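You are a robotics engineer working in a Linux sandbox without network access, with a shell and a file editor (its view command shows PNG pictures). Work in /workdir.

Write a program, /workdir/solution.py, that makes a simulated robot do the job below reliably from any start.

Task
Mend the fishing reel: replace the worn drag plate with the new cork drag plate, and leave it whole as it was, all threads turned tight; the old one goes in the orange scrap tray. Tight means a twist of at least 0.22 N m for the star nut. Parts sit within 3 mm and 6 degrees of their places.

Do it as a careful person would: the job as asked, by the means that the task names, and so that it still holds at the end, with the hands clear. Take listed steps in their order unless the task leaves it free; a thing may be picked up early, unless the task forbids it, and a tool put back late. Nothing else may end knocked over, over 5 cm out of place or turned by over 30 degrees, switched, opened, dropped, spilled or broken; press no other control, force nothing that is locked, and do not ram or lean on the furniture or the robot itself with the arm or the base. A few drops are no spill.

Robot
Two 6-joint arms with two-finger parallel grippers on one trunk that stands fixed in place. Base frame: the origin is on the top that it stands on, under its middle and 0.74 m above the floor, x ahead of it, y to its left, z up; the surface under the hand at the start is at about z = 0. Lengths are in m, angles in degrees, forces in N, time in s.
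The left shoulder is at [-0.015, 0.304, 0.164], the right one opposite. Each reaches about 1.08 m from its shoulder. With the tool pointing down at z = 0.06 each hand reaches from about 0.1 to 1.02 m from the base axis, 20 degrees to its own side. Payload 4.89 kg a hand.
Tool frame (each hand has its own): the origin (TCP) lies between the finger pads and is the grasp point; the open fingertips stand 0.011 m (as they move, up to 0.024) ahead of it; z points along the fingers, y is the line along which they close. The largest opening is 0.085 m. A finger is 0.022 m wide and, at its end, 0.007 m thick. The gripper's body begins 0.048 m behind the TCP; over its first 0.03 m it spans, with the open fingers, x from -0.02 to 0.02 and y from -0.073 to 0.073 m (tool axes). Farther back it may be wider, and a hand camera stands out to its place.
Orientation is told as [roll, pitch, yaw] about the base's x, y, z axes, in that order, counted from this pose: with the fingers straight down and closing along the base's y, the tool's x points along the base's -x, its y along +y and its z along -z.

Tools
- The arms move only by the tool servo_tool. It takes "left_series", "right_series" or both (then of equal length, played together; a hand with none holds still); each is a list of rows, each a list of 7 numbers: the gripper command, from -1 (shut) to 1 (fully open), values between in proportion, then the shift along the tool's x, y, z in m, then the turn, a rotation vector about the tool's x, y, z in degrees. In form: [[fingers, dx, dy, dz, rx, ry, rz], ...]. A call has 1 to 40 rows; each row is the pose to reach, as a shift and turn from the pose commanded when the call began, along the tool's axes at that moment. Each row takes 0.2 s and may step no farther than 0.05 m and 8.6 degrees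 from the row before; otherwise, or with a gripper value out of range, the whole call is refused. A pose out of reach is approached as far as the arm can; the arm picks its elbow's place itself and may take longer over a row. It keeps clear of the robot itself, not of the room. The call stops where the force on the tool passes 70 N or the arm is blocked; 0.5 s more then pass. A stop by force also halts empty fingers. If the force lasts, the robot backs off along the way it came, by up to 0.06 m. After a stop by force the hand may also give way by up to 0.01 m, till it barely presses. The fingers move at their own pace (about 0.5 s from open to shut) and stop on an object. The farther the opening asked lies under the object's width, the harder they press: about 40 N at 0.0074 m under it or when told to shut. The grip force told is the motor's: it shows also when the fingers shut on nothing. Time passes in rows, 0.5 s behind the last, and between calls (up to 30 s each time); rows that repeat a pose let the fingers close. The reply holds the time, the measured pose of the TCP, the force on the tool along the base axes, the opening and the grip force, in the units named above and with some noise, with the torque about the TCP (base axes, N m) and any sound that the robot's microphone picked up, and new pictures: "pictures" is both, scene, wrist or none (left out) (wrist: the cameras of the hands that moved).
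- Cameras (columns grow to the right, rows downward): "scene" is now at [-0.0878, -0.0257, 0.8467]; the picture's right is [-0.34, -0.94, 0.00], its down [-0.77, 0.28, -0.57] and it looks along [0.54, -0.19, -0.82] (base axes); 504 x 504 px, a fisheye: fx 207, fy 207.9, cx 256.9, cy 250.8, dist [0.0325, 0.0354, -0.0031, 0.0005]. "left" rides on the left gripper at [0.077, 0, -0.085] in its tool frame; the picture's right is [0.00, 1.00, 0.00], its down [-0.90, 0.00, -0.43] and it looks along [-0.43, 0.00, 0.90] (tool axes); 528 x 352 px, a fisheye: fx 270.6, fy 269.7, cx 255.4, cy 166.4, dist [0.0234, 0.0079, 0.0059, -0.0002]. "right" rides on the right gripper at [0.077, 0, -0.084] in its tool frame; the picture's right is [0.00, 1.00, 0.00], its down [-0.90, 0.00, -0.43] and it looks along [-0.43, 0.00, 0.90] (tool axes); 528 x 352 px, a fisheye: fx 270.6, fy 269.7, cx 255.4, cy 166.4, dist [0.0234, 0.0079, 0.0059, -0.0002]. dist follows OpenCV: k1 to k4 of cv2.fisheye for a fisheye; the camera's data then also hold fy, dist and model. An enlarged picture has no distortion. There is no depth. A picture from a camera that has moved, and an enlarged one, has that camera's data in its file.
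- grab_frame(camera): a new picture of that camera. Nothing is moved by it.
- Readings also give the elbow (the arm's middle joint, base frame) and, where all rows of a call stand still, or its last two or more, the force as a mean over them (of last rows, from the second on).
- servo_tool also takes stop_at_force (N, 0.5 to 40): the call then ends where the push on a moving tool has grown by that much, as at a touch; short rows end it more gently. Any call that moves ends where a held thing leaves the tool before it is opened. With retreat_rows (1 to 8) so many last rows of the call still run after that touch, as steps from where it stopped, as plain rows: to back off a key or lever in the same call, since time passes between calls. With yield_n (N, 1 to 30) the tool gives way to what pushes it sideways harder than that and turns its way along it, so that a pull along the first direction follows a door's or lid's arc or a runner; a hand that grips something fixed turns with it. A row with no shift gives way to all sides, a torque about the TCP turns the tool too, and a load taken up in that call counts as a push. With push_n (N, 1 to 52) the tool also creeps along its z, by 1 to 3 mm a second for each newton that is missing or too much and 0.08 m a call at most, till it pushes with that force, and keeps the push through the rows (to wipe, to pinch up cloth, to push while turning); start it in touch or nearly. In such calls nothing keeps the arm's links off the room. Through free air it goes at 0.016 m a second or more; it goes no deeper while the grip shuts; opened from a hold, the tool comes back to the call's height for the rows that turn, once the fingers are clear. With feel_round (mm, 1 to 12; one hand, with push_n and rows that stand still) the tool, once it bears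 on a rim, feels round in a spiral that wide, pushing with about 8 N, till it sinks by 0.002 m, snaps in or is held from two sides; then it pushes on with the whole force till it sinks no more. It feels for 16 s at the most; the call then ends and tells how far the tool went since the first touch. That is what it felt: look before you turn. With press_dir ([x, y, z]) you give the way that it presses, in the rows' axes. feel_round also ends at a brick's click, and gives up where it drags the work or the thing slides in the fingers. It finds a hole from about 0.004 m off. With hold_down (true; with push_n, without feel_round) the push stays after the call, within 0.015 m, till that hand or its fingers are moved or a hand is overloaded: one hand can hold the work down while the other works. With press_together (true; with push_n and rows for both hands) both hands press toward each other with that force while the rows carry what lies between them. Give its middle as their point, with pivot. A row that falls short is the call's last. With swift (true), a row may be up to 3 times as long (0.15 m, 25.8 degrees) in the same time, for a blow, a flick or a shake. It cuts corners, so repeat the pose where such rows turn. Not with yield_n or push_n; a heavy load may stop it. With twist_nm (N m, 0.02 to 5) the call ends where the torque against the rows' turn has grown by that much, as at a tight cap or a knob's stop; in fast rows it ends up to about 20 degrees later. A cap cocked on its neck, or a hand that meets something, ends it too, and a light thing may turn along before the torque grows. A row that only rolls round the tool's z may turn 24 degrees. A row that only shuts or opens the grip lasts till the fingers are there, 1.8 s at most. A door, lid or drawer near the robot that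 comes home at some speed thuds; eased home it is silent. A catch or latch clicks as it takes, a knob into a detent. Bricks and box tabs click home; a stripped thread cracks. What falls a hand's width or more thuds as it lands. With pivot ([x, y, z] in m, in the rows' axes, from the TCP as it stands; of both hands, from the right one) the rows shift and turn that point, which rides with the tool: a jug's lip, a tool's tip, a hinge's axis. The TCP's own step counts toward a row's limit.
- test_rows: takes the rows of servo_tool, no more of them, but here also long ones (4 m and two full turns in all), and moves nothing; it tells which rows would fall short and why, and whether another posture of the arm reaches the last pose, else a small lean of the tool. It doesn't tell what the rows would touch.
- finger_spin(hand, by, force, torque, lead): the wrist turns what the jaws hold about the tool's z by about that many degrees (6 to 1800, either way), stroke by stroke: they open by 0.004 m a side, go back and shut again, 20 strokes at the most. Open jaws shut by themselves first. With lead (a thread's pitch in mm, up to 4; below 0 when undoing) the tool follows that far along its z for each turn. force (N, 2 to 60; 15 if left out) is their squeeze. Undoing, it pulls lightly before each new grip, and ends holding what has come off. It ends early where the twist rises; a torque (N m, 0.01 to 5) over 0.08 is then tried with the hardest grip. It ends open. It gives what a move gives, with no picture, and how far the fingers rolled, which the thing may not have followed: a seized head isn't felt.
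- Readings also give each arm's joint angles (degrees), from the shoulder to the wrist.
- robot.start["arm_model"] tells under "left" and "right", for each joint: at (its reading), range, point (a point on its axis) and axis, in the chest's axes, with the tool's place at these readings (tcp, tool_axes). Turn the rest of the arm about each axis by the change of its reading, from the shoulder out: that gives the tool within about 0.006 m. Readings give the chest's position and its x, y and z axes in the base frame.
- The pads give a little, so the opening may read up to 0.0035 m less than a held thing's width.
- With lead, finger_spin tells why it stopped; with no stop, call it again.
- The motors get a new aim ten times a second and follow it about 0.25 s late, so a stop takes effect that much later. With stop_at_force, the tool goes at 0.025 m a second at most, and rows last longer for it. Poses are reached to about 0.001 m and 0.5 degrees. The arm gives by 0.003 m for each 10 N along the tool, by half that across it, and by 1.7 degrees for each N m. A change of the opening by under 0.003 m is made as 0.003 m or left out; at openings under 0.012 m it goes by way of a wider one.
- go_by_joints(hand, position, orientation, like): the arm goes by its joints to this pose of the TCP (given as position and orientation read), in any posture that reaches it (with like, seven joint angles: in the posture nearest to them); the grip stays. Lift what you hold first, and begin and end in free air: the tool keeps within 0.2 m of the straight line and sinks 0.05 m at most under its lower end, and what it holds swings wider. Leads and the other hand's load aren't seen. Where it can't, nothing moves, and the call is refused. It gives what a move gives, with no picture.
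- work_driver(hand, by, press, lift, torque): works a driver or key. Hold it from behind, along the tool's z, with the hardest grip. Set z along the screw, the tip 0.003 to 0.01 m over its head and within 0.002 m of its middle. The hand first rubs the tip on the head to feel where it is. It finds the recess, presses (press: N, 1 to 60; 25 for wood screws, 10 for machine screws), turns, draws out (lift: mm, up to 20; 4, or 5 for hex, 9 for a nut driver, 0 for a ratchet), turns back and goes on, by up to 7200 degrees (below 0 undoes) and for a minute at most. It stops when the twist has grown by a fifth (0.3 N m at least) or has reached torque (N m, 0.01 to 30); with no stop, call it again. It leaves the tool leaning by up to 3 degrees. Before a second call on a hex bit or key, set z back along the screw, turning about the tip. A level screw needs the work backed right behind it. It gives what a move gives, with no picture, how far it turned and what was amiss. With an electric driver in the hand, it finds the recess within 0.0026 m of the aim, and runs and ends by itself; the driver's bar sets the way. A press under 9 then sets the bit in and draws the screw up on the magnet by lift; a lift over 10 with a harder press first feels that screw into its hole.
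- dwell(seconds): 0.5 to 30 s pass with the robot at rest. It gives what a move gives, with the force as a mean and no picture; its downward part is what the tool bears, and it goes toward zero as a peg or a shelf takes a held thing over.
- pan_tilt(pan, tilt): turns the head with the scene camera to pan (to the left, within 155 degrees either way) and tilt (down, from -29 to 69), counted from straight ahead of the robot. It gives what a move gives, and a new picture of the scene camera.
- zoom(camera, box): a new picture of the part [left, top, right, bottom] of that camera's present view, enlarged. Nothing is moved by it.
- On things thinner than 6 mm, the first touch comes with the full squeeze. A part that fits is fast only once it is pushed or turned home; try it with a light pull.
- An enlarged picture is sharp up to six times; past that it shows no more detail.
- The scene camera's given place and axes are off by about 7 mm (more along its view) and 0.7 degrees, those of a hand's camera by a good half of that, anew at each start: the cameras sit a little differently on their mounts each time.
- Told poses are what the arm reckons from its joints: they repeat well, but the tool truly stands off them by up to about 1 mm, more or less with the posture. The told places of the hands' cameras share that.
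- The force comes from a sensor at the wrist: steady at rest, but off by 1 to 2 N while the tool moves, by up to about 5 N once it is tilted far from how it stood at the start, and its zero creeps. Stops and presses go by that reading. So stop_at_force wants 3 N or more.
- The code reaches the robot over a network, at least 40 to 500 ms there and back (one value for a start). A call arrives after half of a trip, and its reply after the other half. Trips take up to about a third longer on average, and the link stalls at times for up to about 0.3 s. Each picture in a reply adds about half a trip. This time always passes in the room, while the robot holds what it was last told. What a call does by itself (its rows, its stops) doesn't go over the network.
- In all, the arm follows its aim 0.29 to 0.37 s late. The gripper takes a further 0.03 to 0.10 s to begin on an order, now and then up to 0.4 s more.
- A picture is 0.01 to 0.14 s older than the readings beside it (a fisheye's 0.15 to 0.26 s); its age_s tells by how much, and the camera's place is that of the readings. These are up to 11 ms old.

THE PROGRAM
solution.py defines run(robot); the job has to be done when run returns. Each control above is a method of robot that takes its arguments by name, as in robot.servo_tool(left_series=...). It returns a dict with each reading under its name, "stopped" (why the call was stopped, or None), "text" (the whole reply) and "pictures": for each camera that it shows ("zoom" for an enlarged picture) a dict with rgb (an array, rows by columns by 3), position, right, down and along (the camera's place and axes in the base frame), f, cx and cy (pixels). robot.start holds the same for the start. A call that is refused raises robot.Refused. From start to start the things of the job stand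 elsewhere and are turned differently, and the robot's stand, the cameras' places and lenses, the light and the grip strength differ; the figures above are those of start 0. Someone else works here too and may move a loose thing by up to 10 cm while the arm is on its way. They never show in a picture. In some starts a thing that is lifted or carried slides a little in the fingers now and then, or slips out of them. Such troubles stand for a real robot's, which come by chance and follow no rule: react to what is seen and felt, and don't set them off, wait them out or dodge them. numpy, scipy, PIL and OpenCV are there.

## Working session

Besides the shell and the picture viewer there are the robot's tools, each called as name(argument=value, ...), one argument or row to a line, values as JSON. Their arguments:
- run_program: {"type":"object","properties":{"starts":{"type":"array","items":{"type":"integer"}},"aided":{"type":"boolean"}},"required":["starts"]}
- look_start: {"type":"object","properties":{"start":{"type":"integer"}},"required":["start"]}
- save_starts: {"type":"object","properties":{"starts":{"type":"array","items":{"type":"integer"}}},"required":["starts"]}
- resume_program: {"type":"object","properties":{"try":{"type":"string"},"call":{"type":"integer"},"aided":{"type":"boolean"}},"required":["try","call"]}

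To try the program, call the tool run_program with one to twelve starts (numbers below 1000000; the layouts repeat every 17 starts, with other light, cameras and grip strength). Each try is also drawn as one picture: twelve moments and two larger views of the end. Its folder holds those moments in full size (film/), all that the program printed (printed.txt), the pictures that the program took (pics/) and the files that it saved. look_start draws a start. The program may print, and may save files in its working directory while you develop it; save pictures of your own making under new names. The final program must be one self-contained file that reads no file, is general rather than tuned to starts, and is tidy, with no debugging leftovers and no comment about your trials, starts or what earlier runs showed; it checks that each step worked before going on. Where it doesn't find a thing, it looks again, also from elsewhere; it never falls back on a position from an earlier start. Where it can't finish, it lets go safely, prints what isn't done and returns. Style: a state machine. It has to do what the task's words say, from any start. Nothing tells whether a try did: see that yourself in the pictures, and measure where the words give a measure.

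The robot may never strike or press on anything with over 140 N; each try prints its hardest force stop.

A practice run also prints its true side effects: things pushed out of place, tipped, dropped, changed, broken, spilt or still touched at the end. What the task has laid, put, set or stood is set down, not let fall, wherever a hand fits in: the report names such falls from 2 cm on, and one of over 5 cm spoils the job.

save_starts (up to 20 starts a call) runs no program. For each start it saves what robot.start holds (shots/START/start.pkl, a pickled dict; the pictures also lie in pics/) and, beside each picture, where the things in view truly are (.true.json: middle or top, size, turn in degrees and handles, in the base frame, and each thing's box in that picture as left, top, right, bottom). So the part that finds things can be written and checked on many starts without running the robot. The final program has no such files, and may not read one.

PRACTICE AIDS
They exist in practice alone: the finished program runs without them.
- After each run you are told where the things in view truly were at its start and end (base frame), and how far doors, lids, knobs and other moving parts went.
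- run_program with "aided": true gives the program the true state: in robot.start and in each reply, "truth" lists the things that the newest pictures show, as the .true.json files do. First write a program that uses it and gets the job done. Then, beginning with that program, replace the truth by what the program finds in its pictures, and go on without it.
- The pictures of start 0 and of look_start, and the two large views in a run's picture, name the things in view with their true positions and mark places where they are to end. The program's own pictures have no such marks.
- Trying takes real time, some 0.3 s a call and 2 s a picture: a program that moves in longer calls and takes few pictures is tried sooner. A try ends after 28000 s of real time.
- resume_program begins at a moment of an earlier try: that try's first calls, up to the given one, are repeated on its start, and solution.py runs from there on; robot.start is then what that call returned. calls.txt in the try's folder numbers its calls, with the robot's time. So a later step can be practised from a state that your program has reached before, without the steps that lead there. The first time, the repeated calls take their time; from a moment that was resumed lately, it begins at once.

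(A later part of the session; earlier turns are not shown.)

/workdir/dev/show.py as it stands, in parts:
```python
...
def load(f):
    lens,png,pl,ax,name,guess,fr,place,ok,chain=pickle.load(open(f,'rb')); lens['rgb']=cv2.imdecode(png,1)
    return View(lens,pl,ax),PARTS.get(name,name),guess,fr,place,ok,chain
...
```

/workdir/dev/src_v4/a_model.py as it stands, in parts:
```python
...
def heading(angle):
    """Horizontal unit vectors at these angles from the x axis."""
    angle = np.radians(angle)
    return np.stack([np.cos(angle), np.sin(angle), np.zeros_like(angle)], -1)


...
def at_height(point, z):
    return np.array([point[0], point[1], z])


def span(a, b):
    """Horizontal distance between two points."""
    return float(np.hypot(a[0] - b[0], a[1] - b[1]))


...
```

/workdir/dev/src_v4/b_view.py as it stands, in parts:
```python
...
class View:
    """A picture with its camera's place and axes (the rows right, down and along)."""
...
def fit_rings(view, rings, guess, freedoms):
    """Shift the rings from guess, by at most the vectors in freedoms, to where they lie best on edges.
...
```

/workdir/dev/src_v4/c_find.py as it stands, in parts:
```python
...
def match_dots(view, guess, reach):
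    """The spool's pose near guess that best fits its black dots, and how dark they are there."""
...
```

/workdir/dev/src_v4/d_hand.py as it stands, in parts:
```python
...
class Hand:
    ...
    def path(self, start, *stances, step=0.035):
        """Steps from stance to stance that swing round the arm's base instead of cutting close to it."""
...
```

run_program(
  starts=[7001,7002,7003,7004,7005,7006,7007,7008,7009,7010,7011,7012],
)

```text
start 7001: the program ran to its end; ended at 1641 s after 1107 calls; force stops 0; side effects: none; picture: runs/043_start7001/film.png
truly, at the start (base frame, m): new cork drag plate middle [0.101, -0.207, 0.005], turned -109.0 degrees; reel spool middle [0.18, -0.102, 0.072], turned -45.0 degrees; brass collar middle [0.18, -0.102, 0.097], turned -45.0 degrees; star nut middle [0.18, -0.102, 0.109], turned -45.0 degrees; scrap top [0.311, -0.188, 0.004], turned 113.0 degrees; reel leaflet middle [0.363, 0.068, 0.133], turned -44.0 degrees; orange scrap tray middle [0.311, -0.188, 0.01], turned 113.0 degrees
truly, at the end (base frame, m): new cork drag plate middle [0.101, -0.207, 0.005], turned -109.0 degrees; reel spool middle [0.18, -0.102, 0.072], turned -45.0 degrees; brass collar middle [0.18, -0.102, 0.097], turned -45.0 degrees; star nut middle [0.18, -0.102, 0.109], turned -45.0 degrees; scrap top [0.311, -0.188, 0.004], turned 113.0 degrees; orange scrap tray middle [0.311, -0.188, 0.01], turned 113.0 degrees; reel leaflet middle [0.363, 0.068, 0.133], turned -44.0 degrees
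Not done, because the spool could not be measured: the cork plate is not on the reel; the worn plate is not in the tray; the star nut has not been tightened.
t=1641 calls=1107 setbacks=41 Stuck@calibrate:star give_up:star

start 7002: the program ran to its end; ended at 639 s after 319 calls; force stops 0; side effects: none; picture: runs/043_start7002/film.png
truly, at the start (base frame, m): new cork drag plate middle [0.374, -0.213, 0.005], turned -74.0 degrees; reel spool middle [0.18, -0.102, 0.072], turned -45.0 degrees; brass collar middle [0.18, -0.102, 0.097], turned -45.0 degrees; star nut middle [0.18, -0.102, 0.109], turned -45.0 degrees; scrap top [0.218, -0.322, 0.004], turned 0.0 degrees; reel leaflet middle [0.421, -0.029, 0.133], turned -47.0 degrees
truly, at the end (base frame, m): new cork drag plate middle [0.18, -0.102, 0.045], turned -43.0 degrees; reel spool middle [0.18, -0.103, 0.072], turned -45.0 degrees; brass collar middle [0.18, -0.102, 0.097], turned -46.0 degrees; star nut middle [0.18, -0.102, 0.109], turned -59.0 degrees; worn drag plate middle [0.216, -0.321, 0.009], turned -30.0 degrees; scrap top [0.218, -0.322, 0.004], turned 0.0 degrees; reel leaflet middle [0.421, -0.029, 0.133], turned -47.0 degrees; orange scrap tray middle [0.218, -0.322, 0.01], turned 0.0 degrees
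Done: the cork plate is in, the star nut is tight and the worn plate lies in the tray.
t=638 calls=319 setbacks=4 Slipped@park:star turn_over:star Slipped@park:star

start 7003: the program ran to its end; ended at 393 s after 247 calls; force stops 0; side effects: none; picture: runs/043_start7003/film.png
truly, at the start (base frame, m): new cork drag plate middle [0.199, -0.337, 0.005], turned -119.0 degrees; reel spool middle [0.305, -0.15, 0.072], turned -90.0 degrees; brass collar middle [0.305, -0.15, 0.097], turned -90.0 degrees; star nut middle [0.305, -0.15, 0.109], turned -90.0 degrees; scrap top [0.332, -0.506, 0.004], turned -86.0 degrees; orange scrap tray middle [0.332, -0.506, 0.01], turned -86.0 degrees; blue fishing line spool middle [0.64, -0.61, 0.011], turned -90.0 degrees; reel leaflet middle [0.577, -0.243, 0.133], turned -103.0 degrees
truly, at the end (base frame, m): new cork drag plate middle [0.305, -0.15, 0.045], turned -89.0 degrees; reel spool middle [0.305, -0.15, 0.072], turned -90.0 degrees; brass collar middle [0.305, -0.15, 0.097], turned -90.0 degrees; star nut middle [0.305, -0.15, 0.109], turned 96.0 degrees; worn drag plate middle [0.332, -0.506, 0.009], turned -165.0 degrees; scrap top [0.332, -0.506, 0.004], turned -86.0 degrees; reel leaflet middle [0.577, -0.243, 0.133], turned -103.0 degrees
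Done: the cork plate is in, the star nut is tight and the worn plate lies in the tray.
t=393 calls=247 setbacks=0

start 7004: the program ran to its end; ended at 560 s after 266 calls; force stops 0; side effects: none; picture: runs/043_start7004/film.png
truly, at the start (base frame, m): new cork drag plate middle [0.234, -0.204, 0.005], turned 114.0 degrees; reel spool middle [0.18, -0.102, 0.072], turned -45.0 degrees; brass collar middle [0.18, -0.102, 0.097], turned -45.0 degrees; star nut middle [0.18, -0.102, 0.109], turned -45.0 degrees; scrap top [0.364, -0.412, 0.004], turned -47.0 degrees; reel leaflet middle [0.37, 0.003, 0.133], turned -47.0 degrees; orange scrap tray middle [0.364, -0.412, 0.01], turned -47.0 degrees
truly, at the end (base frame, m): new cork drag plate middle [0.18, -0.103, 0.045], turned 129.0 degrees; reel spool middle [0.18, -0.102, 0.072], turned -45.0 degrees; brass collar middle [0.181, -0.102, 0.097], turned -45.0 degrees; star nut middle [0.18, -0.102, 0.109], turned -178.0 degrees; worn drag plate middle [0.365, -0.413, 0.009], turned -120.0 degrees; scrap top [0.364, -0.412, 0.004], turned -47.0 degrees; reel leaflet middle [0.37, 0.003, 0.133], turned -47.0 degrees
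Done: the cork plate is in, the star nut is tight and the worn plate lies in the tray.
t=560 calls=266 setbacks=1 Slipped@fetch:cork

start 7005: the program ran to its end; ended at 403 s after 245 calls; force stops 0; side effects: none; picture: runs/043_start7005/film.png
truly, at the start (base frame, m): new cork drag plate middle [0.166, -0.323, 0.005], turned 158.0 degrees; reel spool middle [0.251, -0.173, 0.072], turned -45.0 degrees; brass collar middle [0.251, -0.173, 0.097], turned -45.0 degrees; star nut middle [0.251, -0.173, 0.109], turned -45.0 degrees; scrap top [0.473, -0.453, 0.004], turned -31.0 degrees; reel leaflet middle [0.427, 0.029, 0.133], turned -34.0 degrees; orange scrap tray middle [0.473, -0.453, 0.01], turned -31.0 degrees
truly, at the end (base frame, m): new cork drag plate middle [0.251, -0.173, 0.045], turned -173.0 degrees; reel spool middle [0.251, -0.173, 0.072], turned -45.0 degrees; brass collar middle [0.251, -0.173, 0.097], turned -45.0 degrees; star nut middle [0.251, -0.173, 0.109], turned 156.0 degrees; worn drag plate middle [0.473, -0.456, 0.009], turned -113.0 degrees; scrap top [0.473, -0.453, 0.004], turned -31.0 degrees; reel leaflet middle [0.427, 0.029, 0.133], turned -34.0 degrees
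Done: the cork plate is in, the star nut is tight and the worn plate lies in the tray.
t=403 calls=245 setbacks=0

start 7006: the program ran to its end; ended at 502 s after 269 calls; force stops 0; side effects: none; picture: runs/043_start7006/film.png
truly, at the start (base frame, m): new cork drag plate middle [0.21, -0.312, 0.005], turned -141.0 degrees; reel spool middle [0.251, -0.173, 0.072], turned -45.0 degrees; brass collar middle [0.251, -0.173, 0.097], turned -45.0 degrees; star nut middle [0.251, -0.173, 0.109], turned -45.0 degrees; scrap top [0.45, -0.386, 0.004], turned -51.0 degrees; reel leaflet middle [0.472, 0.055, 0.133], turned -31.0 degrees; blue fishing line spool middle [0.813, -0.262, 0.011], turned -45.0 degrees; orange scrap tray middle [0.45, -0.386, 0.01], turned -51.0 degrees
truly, at the end (base frame, m): new cork drag plate middle [0.251, -0.173, 0.045], turned -110.0 degrees; reel spool middle [0.251, -0.174, 0.072], turned -45.0 degrees; brass collar middle [0.251, -0.173, 0.097], turned -45.0 degrees; star nut middle [0.251, -0.173, 0.109], turned 156.0 degrees; worn drag plate middle [0.451, -0.387, 0.009], turned -90.0 degrees; scrap top [0.45, -0.386, 0.004], turned -51.0 degrees; reel leaflet middle [0.472, 0.055, 0.133], turned -31.0 degrees; orange scrap tray middle [0.45, -0.386, 0.01], turned -51.0 degrees
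Done: the cork plate is in, the star nut is tight and the worn plate lies in the tray.
t=502 calls=269 setbacks=1

start 7007: the program ran to its end; ended at 479 s after 266 calls; force stops 0; side effects: none; picture: runs/043_start7007/film.png
truly, at the start (base frame, m): new cork drag plate middle [0.242, -0.333, 0.005], turned -58.0 degrees; reel spool middle [0.251, -0.173, 0.072], turned -45.0 degrees; brass collar middle [0.251, -0.173, 0.097], turned -45.0 degrees; star nut middle [0.251, -0.173, 0.109], turned -45.0 degrees; scrap top [0.566, -0.314, 0.004], turned -30.0 degrees; reel leaflet middle [0.511, 0.038, 0.133], turned -46.0 degrees; orange scrap tray middle [0.566, -0.314, 0.01], turned -30.0 degrees
truly, at the end (base frame, m): new cork drag plate middle [0.252, -0.173, 0.045], turned -12.0 degrees; reel spool middle [0.251, -0.173, 0.072], turned -45.0 degrees; brass collar middle [0.251, -0.173, 0.097], turned -58.0 degrees; star nut middle [0.251, -0.173, 0.109], turned 143.0 degrees; worn drag plate middle [0.568, -0.316, 0.009], turned -89.0 degrees; scrap top [0.566, -0.314, 0.004], turned -30.0 degrees; reel leaflet middle [0.511, 0.038, 0.133], turned -46.0 degrees
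Done: the cork plate is in, the star nut is tight and the worn plate lies in the tray.
t=479 calls=266 setbacks=1 Slipped@lift_off:worn

start 7008: the program ran to its end; ended at 470 s after 269 calls; force stops 0; side effects: none; picture: runs/043_start7008/film.png
truly, at the start (base frame, m): new cork drag plate middle [0.074, -0.278, 0.005], turned -114.0 degrees; reel spool middle [0.18, -0.102, 0.072], turned -45.0 degrees; star nut middle [0.18, -0.102, 0.109], turned -45.0 degrees; scrap top [0.307, -0.201, 0.004], turned -89.0 degrees; reel leaflet middle [0.39, 0.008, 0.133], turned -42.0 degrees; blue fishing line spool middle [0.742, -0.191, 0.011], turned -45.0 degrees; orange scrap tray middle [0.307, -0.201, 0.01], turned -89.0 degrees
truly, at the end (base frame, m): reel spool middle [0.181, -0.102, 0.072], turned -45.0 degrees; brass collar middle [0.181, -0.103, 0.097], turned -45.0 degrees; star nut middle [0.18, -0.102, 0.109], turned -175.0 degrees; worn drag plate middle [0.308, -0.2, 0.009], turned -75.0 degrees; scrap top [0.308, -0.202, 0.004], turned -90.0 degrees; reel leaflet middle [0.39, 0.008, 0.133], turned -42.0 degrees; orange scrap tray middle [0.308, -0.202, 0.01], turned -90.0 degrees
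Done: the cork plate is in, the star nut is tight and the worn plate lies in the tray.
t=470 calls=269 setbacks=1 Slipped@park:spoo rescue:spoo

start 7009: the program ran to its end; ended at 496 s after 246 calls; force stops 0; side effects: none; picture: runs/043_start7009/film.png
truly, at the start (base frame, m): new cork drag plate middle [0.209, -0.178, 0.005], turned 154.0 degrees; reel spool middle [0.18, -0.102, 0.072], turned -45.0 degrees; brass collar middle [0.18, -0.102, 0.097], turned -45.0 degrees; star nut middle [0.18, -0.102, 0.109], turned -45.0 degrees; scrap top [0.332, -0.334, 0.004], turned -157.0 degrees; reel leaflet middle [0.362, 0.034, 0.133], turned -50.0 degrees; orange scrap tray middle [0.332, -0.334, 0.01], turned -157.0 degrees
truly, at the end (base frame, m): new cork drag plate middle [0.18, -0.103, 0.045], turned 169.0 degrees; reel spool middle [0.18, -0.103, 0.072], turned -45.0 degrees; brass collar middle [0.18, -0.102, 0.097], turned -46.0 degrees; star nut middle [0.18, -0.102, 0.109], turned -175.0 degrees; worn drag plate middle [0.333, -0.335, 0.009], turned -60.0 degrees; scrap top [0.332, -0.334, 0.004], turned -157.0 degrees; reel leaflet middle [0.362, 0.034, 0.133], turned -50.0 degrees; orange scrap tray middle [0.332, -0.334, 0.01], turned -157.0 degrees
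Done: the cork plate is in, the star nut is tight and the worn plate lies in the tray.
t=496 calls=246 setbacks=0

start 7010: the program ran to its end; ended at 414 s after 243 calls; force stops 0; side effects: none; picture: runs/043_start7010/film.png
truly, at the start (base frame, m): new cork drag plate middle [0.255, -0.245, 0.005], turned -8.0 degrees; reel spool middle [0.305, -0.1, 0.072], turned -90.0 degrees; brass collar middle [0.305, -0.1, 0.097], turned -90.0 degrees; star nut middle [0.305, -0.1, 0.109], turned -90.0 degrees; scrap top [0.425, -0.448, 0.004], turned -85.0 degrees; orange scrap tray middle [0.425, -0.448, 0.01], turned -85.0 degrees; blue fishing line spool middle [0.64, -0.56, 0.011], turned -90.0 degrees; reel leaflet middle [0.616, -0.102, 0.133], turned -103.0 degrees
truly, at the end (base frame, m): new cork drag plate middle [0.305, -0.1, 0.045], turned 7.0 degrees; reel spool middle [0.305, -0.1, 0.072], turned -90.0 degrees; brass collar middle [0.305, -0.101, 0.097], turned -90.0 degrees; star nut middle [0.305, -0.1, 0.109], turned 108.0 degrees; worn drag plate middle [0.425, -0.45, 0.009], turned -150.0 degrees; scrap top [0.425, -0.448, 0.004], turned -85.0 degrees; reel leaflet middle [0.616, -0.102, 0.133], turned -103.0 degrees
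Done: the cork plate is in, the star nut is tight and the worn plate lies in the tray.
t=414 calls=243 setbacks=0

start 7011: the program ran to its end; ended at 423 s after 246 calls; force stops 0; side effects: none; picture: runs/043_start7011/film.png
truly, at the start (base frame, m): new cork drag plate middle [0.182, -0.325, 0.005], turned 142.0 degrees; reel spool middle [0.251, -0.173, 0.072], turned -45.0 degrees; brass collar middle [0.251, -0.173, 0.097], turned -45.0 degrees; star nut middle [0.251, -0.173, 0.109], turned -45.0 degrees; scrap top [0.461, -0.292, 0.004], turned -129.0 degrees; reel leaflet middle [0.529, -0.001, 0.133], turned -43.0 degrees
truly, at the end (base frame, m): new cork drag plate middle [0.251, -0.174, 0.045], turned 172.0 degrees; reel spool middle [0.251, -0.173, 0.072], turned -45.0 degrees; brass collar middle [0.251, -0.174, 0.097], turned -46.0 degrees; star nut middle [0.251, -0.173, 0.109], turned 153.0 degrees; worn drag plate middle [0.463, -0.293, 0.009], turned -90.0 degrees; scrap top [0.461, -0.292, 0.004], turned -129.0 degrees; orange scrap tray middle [0.461, -0.292, 0.01], turned -129.0 degrees; reel leaflet middle [0.529, -0.001, 0.133], turned -43.0 degrees
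Done: the cork plate is in, the star nut is tight and the worn plate lies in the tray.
t=423 calls=246 setbacks=0

start 7012: the program ran to its end; ended at 436 s after 241 calls; force stops 0; side effects: none; picture: runs/043_start7012/film.png
truly, at the start (base frame, m): new cork drag plate middle [0.091, -0.048, 0.005], turned -162.0 degrees; reel spool middle [0.18, -0.102, 0.072], turned -45.0 degrees; brass collar middle [0.18, -0.102, 0.097], turned -45.0 degrees; star nut middle [0.18, -0.102, 0.109], turned -45.0 degrees; scrap top [0.262, -0.331, 0.004], turned 47.0 degrees; reel leaflet middle [0.308, 0.075, 0.133], turned -36.0 degrees; orange scrap tray middle [0.262, -0.331, 0.01], turned 47.0 degrees; blue fishing line spool middle [0.742, -0.191, 0.011], turned -45.0 degrees
truly, at the end (base frame, m): reel spool middle [0.181, -0.103, 0.072], turned -45.0 degrees; brass collar middle [0.181, -0.102, 0.097], turned -46.0 degrees; star nut middle [0.18, -0.102, 0.109], turned -180.0 degrees; worn drag plate middle [0.263, -0.333, 0.009], turned -149.0 degrees; scrap top [0.262, -0.331, 0.004], turned 47.0 degrees; reel leaflet middle [0.308, 0.075, 0.133], turned -36.0 degrees; orange scrap tray middle [0.262, -0.331, 0.01], turned 47.0 degrees
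Done: the cork plate is in, the star nut is tight and the worn plate lies in the tray.
t=436 calls=241 setbacks=0
```

```bash
cd /workdir && sed -n 1,60p runs/043_start7001/log.txt | cut -c1-210; grep -c "" runs/043_start7001/log.txt; grep "mount" runs/043_start7001/log.txt | head -20; ls runs/043_start7001/pics | head -30
```

```text
== survey star nut call 0
1 2.6 survey/go 0  [368.8 -545.8 368.6] [0.0, 0.0, -0.1] F [0.0, 0.2, 0.0] T [-0.03, 0.01, -0.01] w85.2 f0 j-46  
2 4.3 survey 0 {'pan': -20, 'tilt': 58} [368.8 -545.8 368.6] [0.0, 0.0, -0.1] F [0.2, 0.1, 0.0] T [0.0, 0.03, 0.0] w85.2 f0 j-46  
4 6.7 survey/go 7  [359.6 -360.4 330.5] [-0.1, 24.7, 0.0] F [-0.1, 0.3, 0.3] T [-0.01, -0.02, -0.01] w85.2 f0 j-10  
6 9.2 survey/go 8  [269.7 -199.8 330.0] [-0.2, 20.1, 44.7] F [-0.3, -0.2, -0.2] T [0.05, -0.03, -0.01] w85.2 f0 j-18  
   likely1 cork plate 2 [106.0 -206.0 4.5] [10.0 -38.0 4.5] [42.0 -66.0 44.5] [142.0 -226.0 64.5] [250.0 -50.0 4.5]
   see2 survey/see_lying/see cork plate OK [104.3 -203.5 0.0] off [-1.7 2.5 0.0] edge [0.75 0.41] col 1.00 yaw 0.0
== calibrate star nut call 8
10 16.7 calibrate/travel/go 7  [181.2 -104.4 209.8] [-0.1, -0.2, 45.7] F [0.0, -0.2, 0.1] T [0.03, 0.0, -0.01] w85.2 f0 j-0  
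11 17.8 calibrate/rest 0 {'seconds': 0.5} [181.4 -104.4 210.0] [0.0, -0.2, 45.7] F [0.1, -0.2, 0.0] T [0.03, 0.01, 0.0] w85.2 f0 j-0  
14 22.1 calibrate/travel/go 16  [181.8 -104.1 144.8] [-0.2, -0.1, -74.2] F [-0.4, -0.1, -0.1] T [0.02, -0.04, -0.01] w85.2 f0 j120  
15 23.3 calibrate/rest 0 {'seconds': 0.5} [181.8 -104.1 144.9] [-0.1, -0.1, -74.1] F [-0.4, -0.3, -0.1] T [0.04, -0.05, -0.01] w85.2 f0 j120  
18 28.2 calibrate/travel/go 19  [181.6 -104.8 149.9] [-0.1, 20.0, 45.6] F [-0.8, 0.0, 0.0] T [0.0, -0.09, 0.01] w85.2 f0 j0  
19 29.3 calibrate/rest 0 {'seconds': 0.5} [181.6 -104.7 150.0] [-0.1, 20.0, 45.6] F [-0.8, 0.2, 0.0] T [-0.01, -0.09, 0.02] w85.2 f0 j0  
22 34.2 calibrate/travel/go 19  [181.7 -104.5 145.4] [0.0, 0.2, 165.5] F [-0.2, -0.1, -0.1] T [0.01, -0.05, 0.0] w85.2 f0 j-120  
23 35.3 calibrate/rest 0 {'seconds': 0.5} [181.7 -104.5 145.4] [0.0, 0.2, 165.5] F [-0.1, 0.3, 0.0] T [-0.04, -0.03, 0.01] w85.2 f0 j-120  
   mount [0.0 0.0 0.0] [0. 0. 0.] [181.6 -104.3 49.0] 315.00 misfit inf
   mount [0.0 0.0 0.0] [0. 0. 0.] [181.6 -104.3 49.0] 315.00 misfit inf
== survey star nut call 24
25 38.5 survey/go 0  [181.7 -104.4 145.4] [0.0, 0.2, 165.5] F [-0.2, -0.1, -0.4] T [0.04, -0.04, 0.0] w85.2 f0 j-120  left hand out of reach, approached as far as the arm can: row 7 (row 7: joint 3 at its end (
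26 39.6 survey 0 {'pan': -20, 'tilt': 58} [181.7 -104.5 145.4] [0.0, 0.2, 165.5] F [0.0, -0.1, -0.2] T [0.03, -0.02, 0.01] w85.2 f0 j-120  
28 46.9 survey/go 31  [359.6 -360.2 329.6] [0.2, 25.1, 0.1] F [-0.1, 0.3, 0.6] T [0.0, -0.04, 0.01] w85.2 f0 j-10  
30 49.4 survey/go 8  [269.6 -200.1 330.2] [-0.1, 20.2, 45.0] F [-0.3, -0.2, -0.2] T [0.02, -0.04, 0.0] w85.2 f0 j-18  
   likely3 cork plate 2 [106.0 -206.0 4.5] [10.0 -38.0 4.5] [38.0 -70.0 54.5] [142.0 -226.0 64.5] [254.0 -42.0 4.5]
   see4 survey/see_lying/see cork plate NO [26.8 -58.0 0.0] off [-11.2 12.0 0.0] edge [0.05 0.01] col 0.31 
   see5 survey/see_lying/see cork plate NO [130.5 -214.2 0.0] off [-11.5 11.8 0.0] edge [0.12 0.04] col 0.35 
   see6 survey/see_lying/see cork plate NO [200.7 86.9 0.0] off [6.7 8.9 0.0] edge [0.19 0.06] col 0.08 
   see7 survey/see_lying/see cork plate NO [369.9 -79.7 0.0] off [11.9 10.3 0.0] edge [0.17 0.06] col 0.48 
== calibrate star nut call 35
37 57.5 calibrate/travel/go 7  [172.4 -90.6 210.2] [-0.2, -0.2, 48.7] F [0.3, 0.0, 0.2] T [0.02, 0.05, -0.01] w85.2 f0 j0  
38 58.6 calibrate/rest 0 {'seconds': 0.5} [172.5 -90.5 210.3] [-0.1, -0.2, 48.7] F [0.0, -0.1, 0.2] T [0.02, 0.01, -0.02] w85.2 f0 j0  
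41 62.9 calibrate/travel/go 16  [173.1 -90.0 145.0] [-0.1, -0.1, -71.6] F [0.1, -0.2, -0.1] T [0.05, 0.01, 0.0] w85.2 f0 j120  
42 64.0 calibrate/rest 0 {'seconds': 0.5} [173.0 -90.0 145.0] [-0.1, -0.1, -71.5] F [-0.2, 0.0, -0.3] T [0.0, -0.04, 0.0] w85.2 f0 j120  
45 69.0 calibrate/travel/go 19  [172.6 -89.9 150.3] [0.0, 20.0, 48.5] F [-0.6, 0.1, -0.4] T [-0.02, -0.08, 0.02] w85.2 f0 j0  
46 70.1 calibrate/rest 0 {'seconds': 0.5} [172.6 -89.8 150.2] [0.0, 20.0, 48.4] F [-0.5, 0.0, -0.6] T [-0.02, -0.05, 0.02] w85.2 f0 j0  
49 75.0 calibrate/travel/go 19  [172.8 -90.2 145.7] [-0.2, 0.1, 168.6] F [0.0, 0.0, -0.3] T [-0.01, 0.01, 0.02] w85.2 f0 j-120  
50 76.1 calibrate/rest 0 {'seconds': 0.5} [172.8 -90.3 145.6] [-0.1, 0.1, 168.6] F [-0.2, 0.0, -0.5] T [0.0, -0.03, 0.01] w85.2 f0 j-120  
   mount [0.0 0.0 0.0] [0. 0. 0.] [172.9 -89.9 49.0] 315.00 misfit inf
   mount [0.0 0.0 0.0] [0. 0. 0.] [172.9 -89.9 49.0] 315.00 misfit inf
== survey star nut call 51
52 78.1 survey/go 0  [172.8 -90.3 145.6] [-0.2, 0.1, 168.6] F [0.0, 0.1, -0.6] T [-0.01, 0.01, 0.01] w85.2 f0 j-120  left hand out of reach, approached as far as the arm can: row 1 (row 1: joint 3 at its end (1
53 79.2 survey 0 {'pan': -20, 'tilt': 58} [172.8 -90.3 145.6] [-0.2, 0.1, 168.6] F [0.1, -0.2, -0.5] T [0.01, 0.02, 0.01] w85.2 f0 j-120  
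55 86.6 survey/go 32  [359.8 -360.1 330.3] [0.1, 25.1, -0.1] F [-0.2, 0.3, 0.1] T [-0.02, -0.01, -0.01] w85.2 f0 j-10  
57 89.2 survey/go 8  [269.9 -200.7 330.2] [-0.1, 20.0, 44.9] F [-0.5, -0.2, -0.2] T [0.04, -0.06, 0.01] w85.2 f0 j-18  
   likely8 cork plate 2 [106.0 -206.0 4.5] [6.0 -34.0 4.5] [34.0 -66.0 44.5] [142.0 -226.0 64.5] [246.0 -58.0 4.5]
   see9 survey/see_lying/see cork plate NO [30.6 -55.3 0.0] off [-3.4 10.7 0.0] edge [0.12 0.01] col 0.27 
   see10 survey/see_lying/see cork plate NO [131.0 -214.0 0.0] off [-11.0 12.0 0.0] edge [0.14 0.05] col 0.35 
   see11 survey/see_lying/see cork plate NO [188.8 95.5 0.0] off [2.8 -10.5 0.0] edge [0.23 0.09] col 0.21 
   see12 survey/see_lying/see cork plate NO [198.4 67.2 0.0] off [0.4 1.2 0.0] edge [0.17 0.03] col 0.00 
== calibrate star nut call 62
64 97.3 calibrate/travel/go 7  [181.7 -104.9 210.3] [-0.1, 0.1, 45.5] F [-0.2, 0.0, 0.0] T [0.02, -0.03, 0.0] w85.2 f0 j0  
65 98.5 calibrate/rest 0 {'seconds': 0.5} [181.7 -104.9 210.3] [-0.1, 0.1, 45.5] F [-0.1, -0.2, -0.2] T [0.04, 0.0, 0.0] w85.2 f0 j0  
68 102.8 calibrate/travel/go 16  [181.9 -104.9 145.3] [0.1, 0.0, -74.4] F [0.1, -0.1, -0.1] T [0.03, 0.01, 0.0] w85.2 f0 j120  
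69 103.9 calibrate/rest 0 {'seconds': 0.5} [181.9 -104.8 145.3] [0.1, 0.0, -74.4] F [0.1, 0.2, 0.0] T [0.0, 0.01, 0.0] w85.2 f0 j120  
72 108.8 calibrate/travel/go 19  [181.8 -104.8 149.8] [0.2, 20.0, 45.6] F [-0.4, 0.4, -0.5] T [-0.05, -0.04, 0.0] w85.2 f0 j-0  
73 110.0 calibrate/rest 0 {'seconds': 0.5} [181.8 -104.8 149.9] [0.2, 19.9, 45.5] F [-0.6, 0.0, -0.8] T [-0.01, -0.06, 0.0] w85.2 f0 j-0  
76 114.9 calibrate/travel/go 19  [181.4 -105.2 144.7] [0.0, 0.0, 165.6] F [0.1, 0.0, -0.3] T [0.02, 0.01, -0.03] w85.2 f0 j-120  
77 116.0 calibrate/rest 0 {'seconds': 0.5} [181.4 -105.2 144.7] [0.0, 0.0, 165.6] F [-0.1, 0.1, -0.2] T [-0.01, -0.03, -0.02] w85.2 f0 j-120  
   mount [0.0 0.0 0.0] [0. 0. 0.] [182.0 -104.7 49.0] 315.00 misfit inf
   mount [0.0 0.0 0.0] [0. 0. 0.] [182.0 -104.7 49.0] 315.00 misfit inf
863
   mount [0.0 0.0 0.0] [0. 0. 0.] [181.6 -104.3 49.0] 315.00 misfit inf
   mount [0.0 0.0 0.0] [0. 0. 0.] [181.6 -104.3 49.0] 315.00 misfit inf
   mount [0.0 0.0 0.0] [0. 0. 0.] [172.9 -89.9 49.0] 315.00 misfit inf
   mount [0.0 0.0 0.0] [0. 0. 0.] [172.9 -89.9 49.0] 315.00 misfit inf
   mount [0.0 0.0 0.0] [0. 0. 0.] [182.0 -104.7 49.0] 315.00 misfit inf
   mount [0.0 0.0 0.0] [0. 0. 0.] [182.0 -104.7 49.0] 315.00 misfit inf
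   mount [0.0 0.0 0.0] [0. 0. 0.] [172.6 -90.0 49.0] 315.00 misfit inf
   mount [0.0 0.0 0.0] [0. 0. 0.] [172.6 -90.0 49.0] 315.00 misfit inf
   mount [0.0 0.0 0.0] [0. 0. 0.] [182.7 -105.3 49.0] 315.00 misfit inf
   mount [0.0 0.0 0.0] [0. 0. 0.] [182.7 -105.3 49.0] 315.00 misfit inf
   mount [0.0 0.0 0.0] [0. 0. 0.] [173.2 -89.6 49.0] 315.00 misfit inf
   mount [0.0 0.0 0.0] [0. 0. 0.] [173.2 -89.6 49.0] 315.00 misfit inf
   mount [0.0 0.0 0.0] [0. 0. 0.] [180.5 -105.4 49.0] 315.00 misfit inf
   mount [0.0 0.0 0.0] [0. 0. 0.] [180.5 -105.4 49.0] 315.00 misfit inf
   mount [0.0 0.0 0.0] [0. 0. 0.] [173.2 -90.1 49.0] 315.00 misfit inf
   mount [0.0 0.0 0.0] [0. 0. 0.] [173.2 -90.1 49.0] 315.00 misfit inf
   mount [0.0 0.0 0.0] [0. 0. 0.] [181.9 -105.3 49.0] 315.00 misfit inf
   mount [0.0 0.0 0.0] [0. 0. 0.] [181.9 -105.3 49.0] 315.00 misfit inf
   mount [0.0 0.0 0.0] [0. 0. 0.] [173.0 -90.0 49.0] 315.00 misfit inf
   mount [0.0 0.0 0.0] [0. 0. 0.] [173.0 -90.0 49.0] 315.00 misfit inf
000_left.json
000_left.png
000_right.json
000_right.png
000_scene.json
000_scene.png
002_scene.json
002_scene.png
003_zoom.json
003_zoom.png
005_right.json
005_right.png
007_right.json
007_right.png
009_zoom.json
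009_zoom.png
014_zoom.json
014_zoom.png
019_zoom.json
019_zoom.png
024_zoom.json
024_zoom.png
029_zoom.json
029_zoom.png
031_scene.json
031_scene.png
032_zoom.json
032_zoom.png
035_right.json
035_right.png
```

```bash
cd /workdir && cat dev/mont.py; for r in runs/043_start70{02,03,04,05,06,07,08,09,10,11,12} runs/039_*; do echo $r $(grep mount $r/log.txt | tail -1) $(grep -c mount $r/log.txt); done
```

```text
import sys,numpy as np
from PIL import Image, ImageDraw
def mont(fs,out,cols=3,w=528):
    ims=[]
    for f in fs:
        im=Image.open(f).convert('RGB'); im=im.resize((w,int(im.height*w/im.width)),Image.LANCZOS)
        ImageDraw.Draw(im).text((3,3),f.split('/')[-1] if len({x.split('/')[1] for x in fs})==1 else f,fill=(255,255,0)); ims.append(im)
    rows=[ims[i:i+cols] for i in range(0,len(ims),cols)]
    H=sum(max(i.height for i in r) for r in rows); M=Image.new('RGB',(w*min(cols,len(ims)),H)); y=0
    for r in rows:
        for k,i in enumerate(r): M.paste(i,(k*w,y))
        y+=max(i.height for i in r)
    M.save(out)
if __name__=='__main__':
    mont(sys.argv[3:],'pics/m.png',int(sys.argv[1]),int(sys.argv[2]))
runs/043_start7002 310 627.1 screw/turn_nut/spin 26 {'twist_nm': 0.15} [180.3 -102.0 126.9] [0.0, 0.0, 138.9] F [-0.4, -0.7, 2.2] T [0.13, -0.06, -0.19] w43.9 f34 j-93 stopped in row 5 (right hand): the torque grew by the amount asked; the commanded pose is now the measured one 3
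runs/043_start7003 239 385.7 screw/turn_nut/spin 26 {'twist_nm': 0.15} [305.3 -150.4 127.0] [0.1, -0.1, 110.3] F [0.0, -0.5, 0.4] T [0.08, 0.0, -0.16] w43.9 f25 j-84 stopped in row 6 (right hand): the torque grew by the amount asked; the commanded pose is now the measured one 3
runs/043_start7004 257 546.6 screw/turn_nut/spin 25 {'twist_nm': 0.15} [180.0 -102.2 126.6] [0.2, -0.1, 139.5] F [-2.2, -0.4, 1.1] T [-0.04, -0.27, -0.18] w44.0 f28 j-94 stopped in row 5 (right hand): the torque grew by the amount asked; the commanded pose is now the measured one 3
runs/043_start7005 237 395.2 screw/turn_nut/spin 25 {'twist_nm': 0.15} [251.3 -173.0 126.7] [0.1, 0.0, 110.4] F [0.5, 0.7, -0.6] T [0.0, 0.03, -0.11] w44.0 f26 j-84 stopped in row 6 (right hand): the torque grew by the amount asked; the commanded pose is now the measured one 3
runs/043_start7006 261 492.0 screw/turn_nut/spin 26 {'twist_nm': 0.15} [251.1 -172.9 127.0] [0.2, -0.1, 110.3] F [-3.8, -1.7, 3.0] T [0.16, -0.39, -0.15] w43.5 f25 j-84 stopped in row 6 (right hand): the torque grew by the amount asked; the commanded pose is now the measured one 3
runs/043_start7007 255 466.2 screw/turn_nut/spin 26 {'twist_nm': 0.15} [251.1 -173.0 126.6] [-0.1, -0.2, 108.8] F [-0.4, -0.2, 2.6] T [-0.12, -0.1, -0.19] w43.9 f43 j-82 stopped in row 6 (right hand): the torque grew by the amount asked; the commanded pose is now the measured one 3
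runs/043_start7008 261 462.0 screw/turn_nut/spin 25 {'twist_nm': 0.15} [180.2 -102.5 126.7] [0.0, -0.1, 139.5] F [1.5, 1.6, 0.4] T [-0.09, 0.18, -0.15] w44.0 f36 j-94 stopped in row 5 (right hand): the torque grew by the amount asked; the commanded pose is now the measured one 3
runs/043_start7009 238 485.4 screw/turn_nut/spin 25 {'twist_nm': 0.15} [180.2 -102.5 126.7] [0.1, -0.1, 138.8] F [-0.7, -1.2, 1.8] T [0.1, -0.2, -0.17] w44.0 f24 j-93 stopped in row 5 (right hand): the torque grew by the amount asked; the commanded pose is now the measured one 3
runs/043_start7010 234 404.4 screw/turn_nut/spin 26 {'twist_nm': 0.15} [305.1 -100.3 127.1] [0.1, 0.0, 126.5] F [-0.4, 1.3, -0.3] T [-0.14, -0.12, -0.16] w43.6 f41 j-93 stopped in row 5 (right hand): the torque grew by the amount asked; the commanded pose is now the measured one 3
runs/043_start7011 237 412.7 screw/turn_nut/spin 26 {'twist_nm': 0.15} [251.7 -173.5 127.1] [-0.1, -0.2, 111.1] F [1.5, 0.1, 0.5] T [-0.03, 0.03, -0.12] w44.1 f35 j-84 stopped in row 6 (right hand): the torque grew by the amount asked; the commanded pose is now the measured one 3
runs/043_start7012 231 424.5 screw/turn_nut/spin 25 {'twist_nm': 0.15} [180.3 -102.4 126.7] [0.2, 0.0, 141.7] F [-0.8, -1.3, 2.7] T [0.07, -0.16, -0.14] w44.1 f31 j-96 stopped in row 5 (right hand): the torque grew by the amount asked; the commanded pose is now the measured one 3
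runs/039_start400 260 487.3 screw/turn_nut/spin 26 {'twist_nm': 0.15} [304.6 -149.3 126.9] [0.1, -0.1, 116.4] F [1.3, 1.5, -1.1] T [-0.19, 0.05, -0.13] w43.7 f28 j-90 stopped in row 5 (right hand): the torque grew by the amount asked; the commanded pose is now the measured one 3
runs/039_start401 268 541.7 screw/turn_nut/spin 25 {'twist_nm': 0.15} [304.6 -149.9 126.6] [0.0, 0.1, 109.1] F [-0.9, -0.2, 1.5] T [0.12, 0.16, -0.19] w44.0 f30 j-83 stopped in row 6 (right hand): the torque grew by the amount asked; the commanded pose is now the measured one 3
runs/039_start402 236 406.6 screw/turn_nut/spin 25 {'twist_nm': 0.15} [251.1 -172.8 126.8] [0.0, -0.1, 115.3] F [2.2, 1.0, 1.0] T [-0.01, 0.24, -0.13] w43.9 f28 j-88 stopped in row 5 (right hand): the torque grew by the amount asked; the commanded pose is now the measured one 3
runs/039_start403 316 587.2 screw/turn_nut/spin 25 {'twist_nm': 0.15} [305.7 -149.6 126.8] [0.0, -0.2, 113.1] F [0.2, 0.2, -0.2] T [-0.02, -0.04, -0.13] w43.9 f43 j-87 stopped in row 5 (right hand): the torque grew by the amount asked; the commanded pose is now the measured one 3
runs/039_start404 234 439.0 screw/turn_nut/spin 25 {'twist_nm': 0.15} [304.8 -149.8 126.8] [0.2, -0.1, 113.5] F [0.1, -0.3, 0.7] T [0.07, 0.05, -0.14] w43.5 f28 j-87 stopped in row 6 (right hand): the torque grew by the amount asked; the commanded pose is now the measured one 3
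runs/039_start405 234 404.0 screw/turn_nut/spin 25 {'twist_nm': 0.15} [179.9 -102.1 127.3] [0.0, 0.0, 140.9] F [-1.8, -1.4, 3.5] T [0.11, -0.17, -0.17] w43.9 f27 j-95 stopped in row 5 (right hand): the torque grew by the amount asked; the commanded pose is now the measured one 3
runs/039_start406 231 498.6 screw/turn_nut/spin 26 {'twist_nm': 0.15} [179.6 -102.6 126.4] [-0.2, 0.0, 137.9] F [0.2, 1.0, -0.4] T [0.01, 0.14, -0.17] w43.9 f38 j-92 stopped in row 5 (right hand): the torque grew by the amount asked; the commanded pose is now the measured one 3
runs/039_start407 264 507.4 screw/turn_nut/spin 26 {'twist_nm': 0.15} [305.1 -149.7 127.3] [-0.2, -0.1, 111.7] F [1.2, -0.1, -1.4] T [0.1, 0.04, -0.19] w44.0 f35 j-86 stopped in row 6 (right hand): the torque grew by the amount asked; the commanded pose is now the measured one 3
runs/039_start408 274 462.7 screw/turn_nut/spin 25 {'twist_nm': 0.15} [180.1 -102.6 126.9] [0.2, 0.0, 142.4] F [0.7, 0.2, 0.8] T [0.04, 0.06, -0.14] w43.9 f43 j-96 stopped in row 5 (right hand): the torque grew by the amount asked; the commanded pose is now the measured one 3
runs/039_start409 237 411.5 screw/turn_nut/spin 26 {'twist_nm': 0.15} [251.0 -172.9 126.8] [0.1, -0.1, 108.6] F [1.7, 1.1, -0.5] T [0.01, 0.16, -0.19] w43.6 f25 j-82 stopped in row 6 (right hand): the torque grew by the amount asked; the commanded pose is now the measured one 3
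runs/039_start410 248 422.7 screw/turn_nut/spin 25 {'twist_nm': 0.15} [251.6 -172.7 126.5] [0.1, 0.0, 107.3] F [2.5, 0.7, 1.1] T [-0.15, 0.14, -0.2] w43.9 f31 j-80 stopped in row 6 (right hand): the torque grew by the amount asked; the commanded pose is now the measured one 3
runs/039_start411 239 397.1 screw/turn_nut/spin 25 {'twist_nm': 0.15} [251.0 -173.0 127.0] [0.2, -0.1, 106.8] F [0.7, 1.2, 0.0] T [-0.04, 0.14, -0.2] w43.9 f22 j-80 stopped in row 6 (right hand): the torque grew by the amount asked; the commanded pose is now the measured one 3
```

```bash
cd /workdir && P=runs/043_start7001/pics; Q=runs/043_start7009/pics; ls $Q | sed -n 1,24p | tr '\n' ' '; python dev/mont.py 4 350 $P/014_zoom.png $P/019_zoom.png $P/024_zoom.png $P/029_zoom.png $P/003_zoom.png $P/005_right.png $P/007_right.png $P/009_zoom.png; for r in runs/043_start70* runs/039_*; do echo $r $(grep "   mount" $r/log.txt | tail -1) $(grep -c "   mount" $r/log.txt); done
```

```text
000_left.json 000_left.png 000_right.json 000_right.png 000_scene.json 000_scene.png 002_scene.json 002_scene.png 003_zoom.json 003_zoom.png 005_right.json 005_right.png 008_right.json 008_right.png 011_right.json 011_right.png 014_right.json 014_right.png 015_zoom.json 015_zoom.png 021_zoom.json 021_zoom.png 026_zoom.json 026_zoom.png runs/043_start7001 mount [0.0 0.0 0.0] [0. 0. 0.] [180.7 -104.8 49.0] 315.00 misfit inf 82
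runs/043_start7002 mount [0.3 3.6 -3.0] [ 0.08 0.05 -0.08] [180.5 -102.0 0.0] 315.24 misfit 0.113 2
runs/043_start7003 mount [-2.4 -0.8 -3.3] [0.13 0.09 0.26] [305.2 -150.0 0.0] 269.98 misfit 0.096 2
runs/043_start7004 mount [3.0 -1.5 -1.8] [ 0.1 -0.08 0.18] [180.1 -102.4 0.0] 315.03 misfit 0.105 2
runs/043_start7005 mount [1.2 -2.7 -5.2] [0.08 0.05 0.5 ] [251.3 -173.3 0.0] 315.16 misfit 0.089 2
runs/043_start7006 mount [2.1 5.2 -9.3] [-0.05 -0.09 -0.09] [251.0 -173.1 0.0] 315.07 misfit 0.070 2
runs/043_start7007 mount [-0.4 -3.3 0.6] [-0.63 -0.55 0.27] [251.2 -173.1 0.0] 315.36 misfit 0.095 2
runs/043_start7008 mount [0.2 -0.7 9.6] [-0.35 -0.15 -0.1 ] [180.4 -102.6 0.0] 315.12 misfit 0.091 2
runs/043_start7009 mount [0.8 -4.7 -4.5] [-0.31 0.1 -0.31] [180.6 -102.7 0.0] 314.69 misfit 0.071 2
runs/043_start7010 mount [1.1 -3.2 -0.3] [-0.58 -0.37 -0.32] [304.9 -100.6 0.0] 270.11 misfit 0.068 2
runs/043_start7011 mount [-1.3 1.6 -2.4] [ 0.51 -0.15 -0.43] [251.6 -173.8 0.0] 314.83 misfit 0.095 2
runs/043_start7012 mount [-1.1 -2.8 -8.5] [ 0.26 0.19 -0.11] [180.4 -102.7 0.0] 314.92 misfit 0.073 2
runs/039_start400 mount [-0.5 0.1 -2.3] [-0.5 0.21 0.67] [304.7 -149.7 0.0] 270.23 misfit 0.234 2
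runs/039_start401 mount [-3.4 2.5 0.8] [ 0.18 0.11 -0.08] [304.5 -150.0 0.0] 269.97 misfit 0.124 2
runs/039_start402 mount [4.8 -0.2 -2.9] [-0.11 0.33 0.12] [251.2 -173.0 0.0] 314.78 misfit 0.103 2
runs/039_start403 mount [0.9 -2.0 -2.6] [-0.21 0.15 -0.2 ] [305.9 -149.8 0.0] 269.58 misfit 0.103 2
runs/039_start404 mount [1.6 0.8 -5.4] [-0.29 0.38 -0.24] [305.0 -150.0 0.0] 269.60 misfit 0.120 2
runs/039_start405 mount [2.2 6.1 -1.6] [ 0.09 -0.02 0.11] [180.3 -102.3 0.0] 315.31 misfit 0.080 2
runs/039_start406 mount [-1.8 0.4 1.7] [ 0.12 0.01 -0.23] [179.7 -102.4 0.0] 315.27 misfit 0.115 2
runs/039_start407 mount [0.4 2.2 -5.0] [-0.17 0.41 -0.52] [305.1 -150.1 0.0] 269.45 misfit 0.175 2
runs/039_start408 mount [-0.3 -2.6 10.7] [-0.04 0.62 0.33] [180.2 -102.7 0.0] 314.95 misfit 0.062 2
runs/039_start409 mount [0.9 2.4 -1.7] [ 0.05 -0.19 0.05] [251.0 -173.2 0.0] 315.18 misfit 0.061 2
runs/039_start410 mount [1.4 -2.6 -5.5] [-0.12 -0.05 -0.12] [251.6 -173.0 0.0] 314.96 misfit 0.108 2
runs/039_start411 mount [3.6 0.7 -0.5] [-0.07 0.15 -0.22] [251.0 -173.2 0.0] 314.66 misfit 0.079 2
```

View /workdir/pics/m.png

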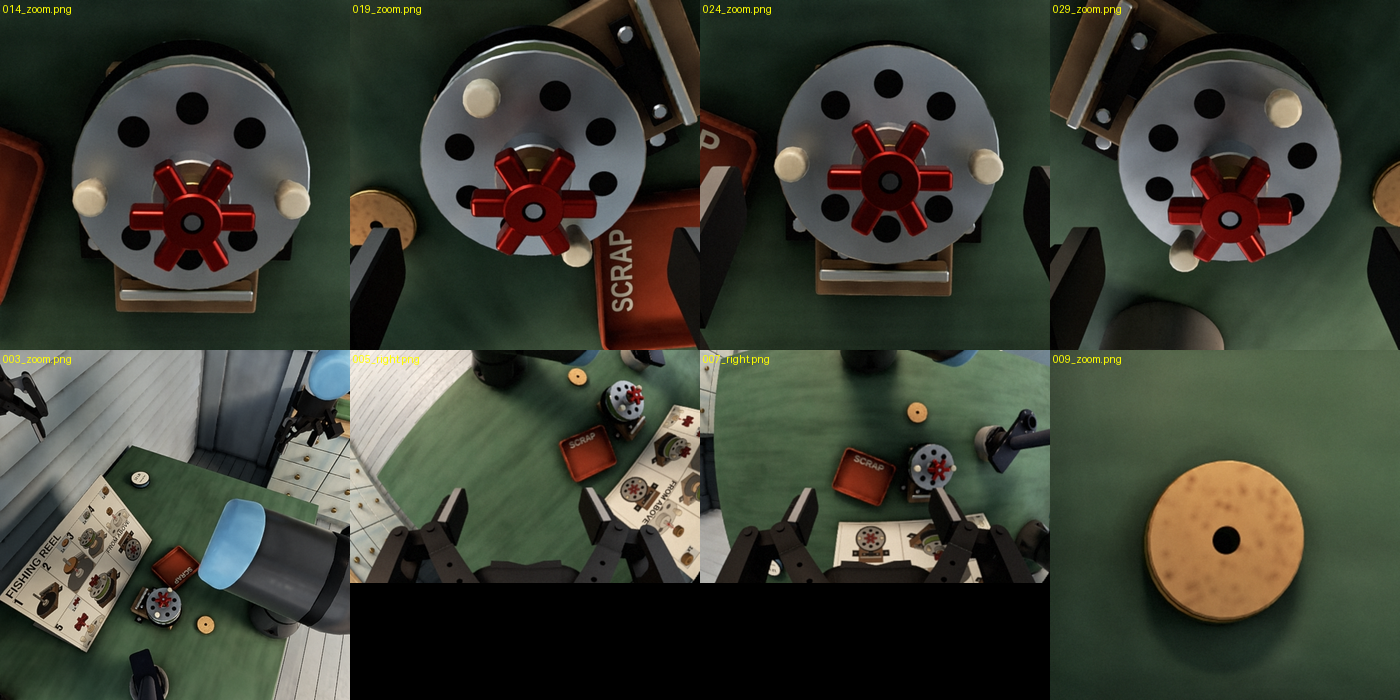

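```bash
cd /workdir && cat runs/043_start7001/pics/014_zoom.json; echo; cat runs/043_start7001/pics/000_right.json; echo; cat > dev/cal.py <<'EOF'
import sys, json, glob, re, numpy as np
from PIL import Image
sys.path.insert(0,'/workdir')
src=''.join(open(f).read() for f in sorted(glob.glob('/workdir/src/*.py')))
import types; S=types.ModuleType('S'); sys.modules['S']=S; exec(src,S.__dict__)
def pic(f):
    j=json.load(open(f[:-4]+'.json')); j['rgb']=np.array(Image.open(f).convert('RGB')); return j
if __name__=='__main__':
    P='runs/043_start7001/pics/'
    for n in ('014','019','024','029'):
        v=S.View(pic(P+n+'_zoom.png'))
        spool,m=S.match_dots(v,np.array([.1816,-.1043,.049]),0.016)
        print(n,spool.place,spool.yaw,m)
        for a in S.DOT_ANGLES:
            g=S.at_height(spool.place+S.DOT_CIRCLE*S.heading(spool.yaw+a),.077)
            mid,e=S.fit_rings(v,[(S.DOT_RADIUS,0)],g,[.003*S.X,.003*S.Y])
            print('   ',a,np.round(1000*(mid-g),1),e.round(2), round(1000*S.span(mid,spool.place),1))
EOF
python dev/cal.py
```

```text
{"position": [0.1285, -0.1578, 0.2884], "right": [-0.7147, 0.6994, 0.0], "down": [0.6308, 0.6447, 0.4318], "along": [0.302, 0.3086, -0.902], "f": 860.0, "cx": 265.2, "cy": 364.6, "age_s": 0.206}
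{"position": [0.2937, -0.5458, 0.4471], "right": [0.0028, 1.0, -0.0006], "down": [0.9033, -0.0023, 0.429], "along": [0.429, -0.0018, -0.9033], "f": 270.6, "cx": 255.4, "cy": 166.4, "fy": 269.7, "dist": [0.0234, 0.0079, 0.0059, -0.0002], "model": "fisheye", "age_s": 0.209}
014 [ 0.1801 -0.0968  0.049 ] 135.0 0.6498540043830872
    45 [ 0.6 -1.7  0. ] [0.63] 32.4
    90 [ 0.  -0.2  0. ] [0.59] 33.1
    135 [-1.5  0.4  0. ] [0.62] 32.6
    225 [-3.  -2.5  0. ] [0.32] 30.1
    270 [-3. -3.  0.] [0.29] 28.8
    315 [-2.1 -3.   0. ] [0.27] 30.1
019 [ 0.1801 -0.1028  0.049 ] 135.0 0.505020022392273
    45 [2.9 0.3 0. ] [0.03] 30.1
    90 [2.8 3.  0. ] [0.16] 28.9
    135 [ 2.8 -1.2  0. ] [0.22] 34.4
    225 [-0.2 -0.1  0. ] [0.4] 32.8
    270 [-0.2 -0.2  0. ] [0.4] 32.7
    315 [ 2.5 -2.7  0. ] [0.4] 30.4
024 [ 0.1771 -0.0998  0.049 ] 135.0 0.5985416769981384
    45 [ 2.2 -1.   0. ] [0.42] 30.8
    90 [ 1.6 -0.2  0. ] [0.42] 32.0
    135 [-0.5  1.8  0. ] [0.42] 31.2
    225 [-3.  -2.5  0. ] [0.3] 30.1
    270 [-3.  -2.4  0. ] [0.13] 29.2
    315 [ 0.7 -2.6  0. ] [0.09] 30.4
029 [ 0.1771 -0.1073  0.049 ] 135.0 0.48323702812194824
    45 [2.7 2.4 0. ] [0.2] 30.4
    90 [-3.  -1.8  0. ] [0.2] 36.4
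    135 [1.6 2.7 0. ] [0.14] 30.3
    225 [-1.2  1.2  0. ] [0.42] 31.8
    270 [-0.2  0.9  0. ] [0.4] 33.5
    315 [ 1.1 -1.5  0. ] [0.45] 31.5
```

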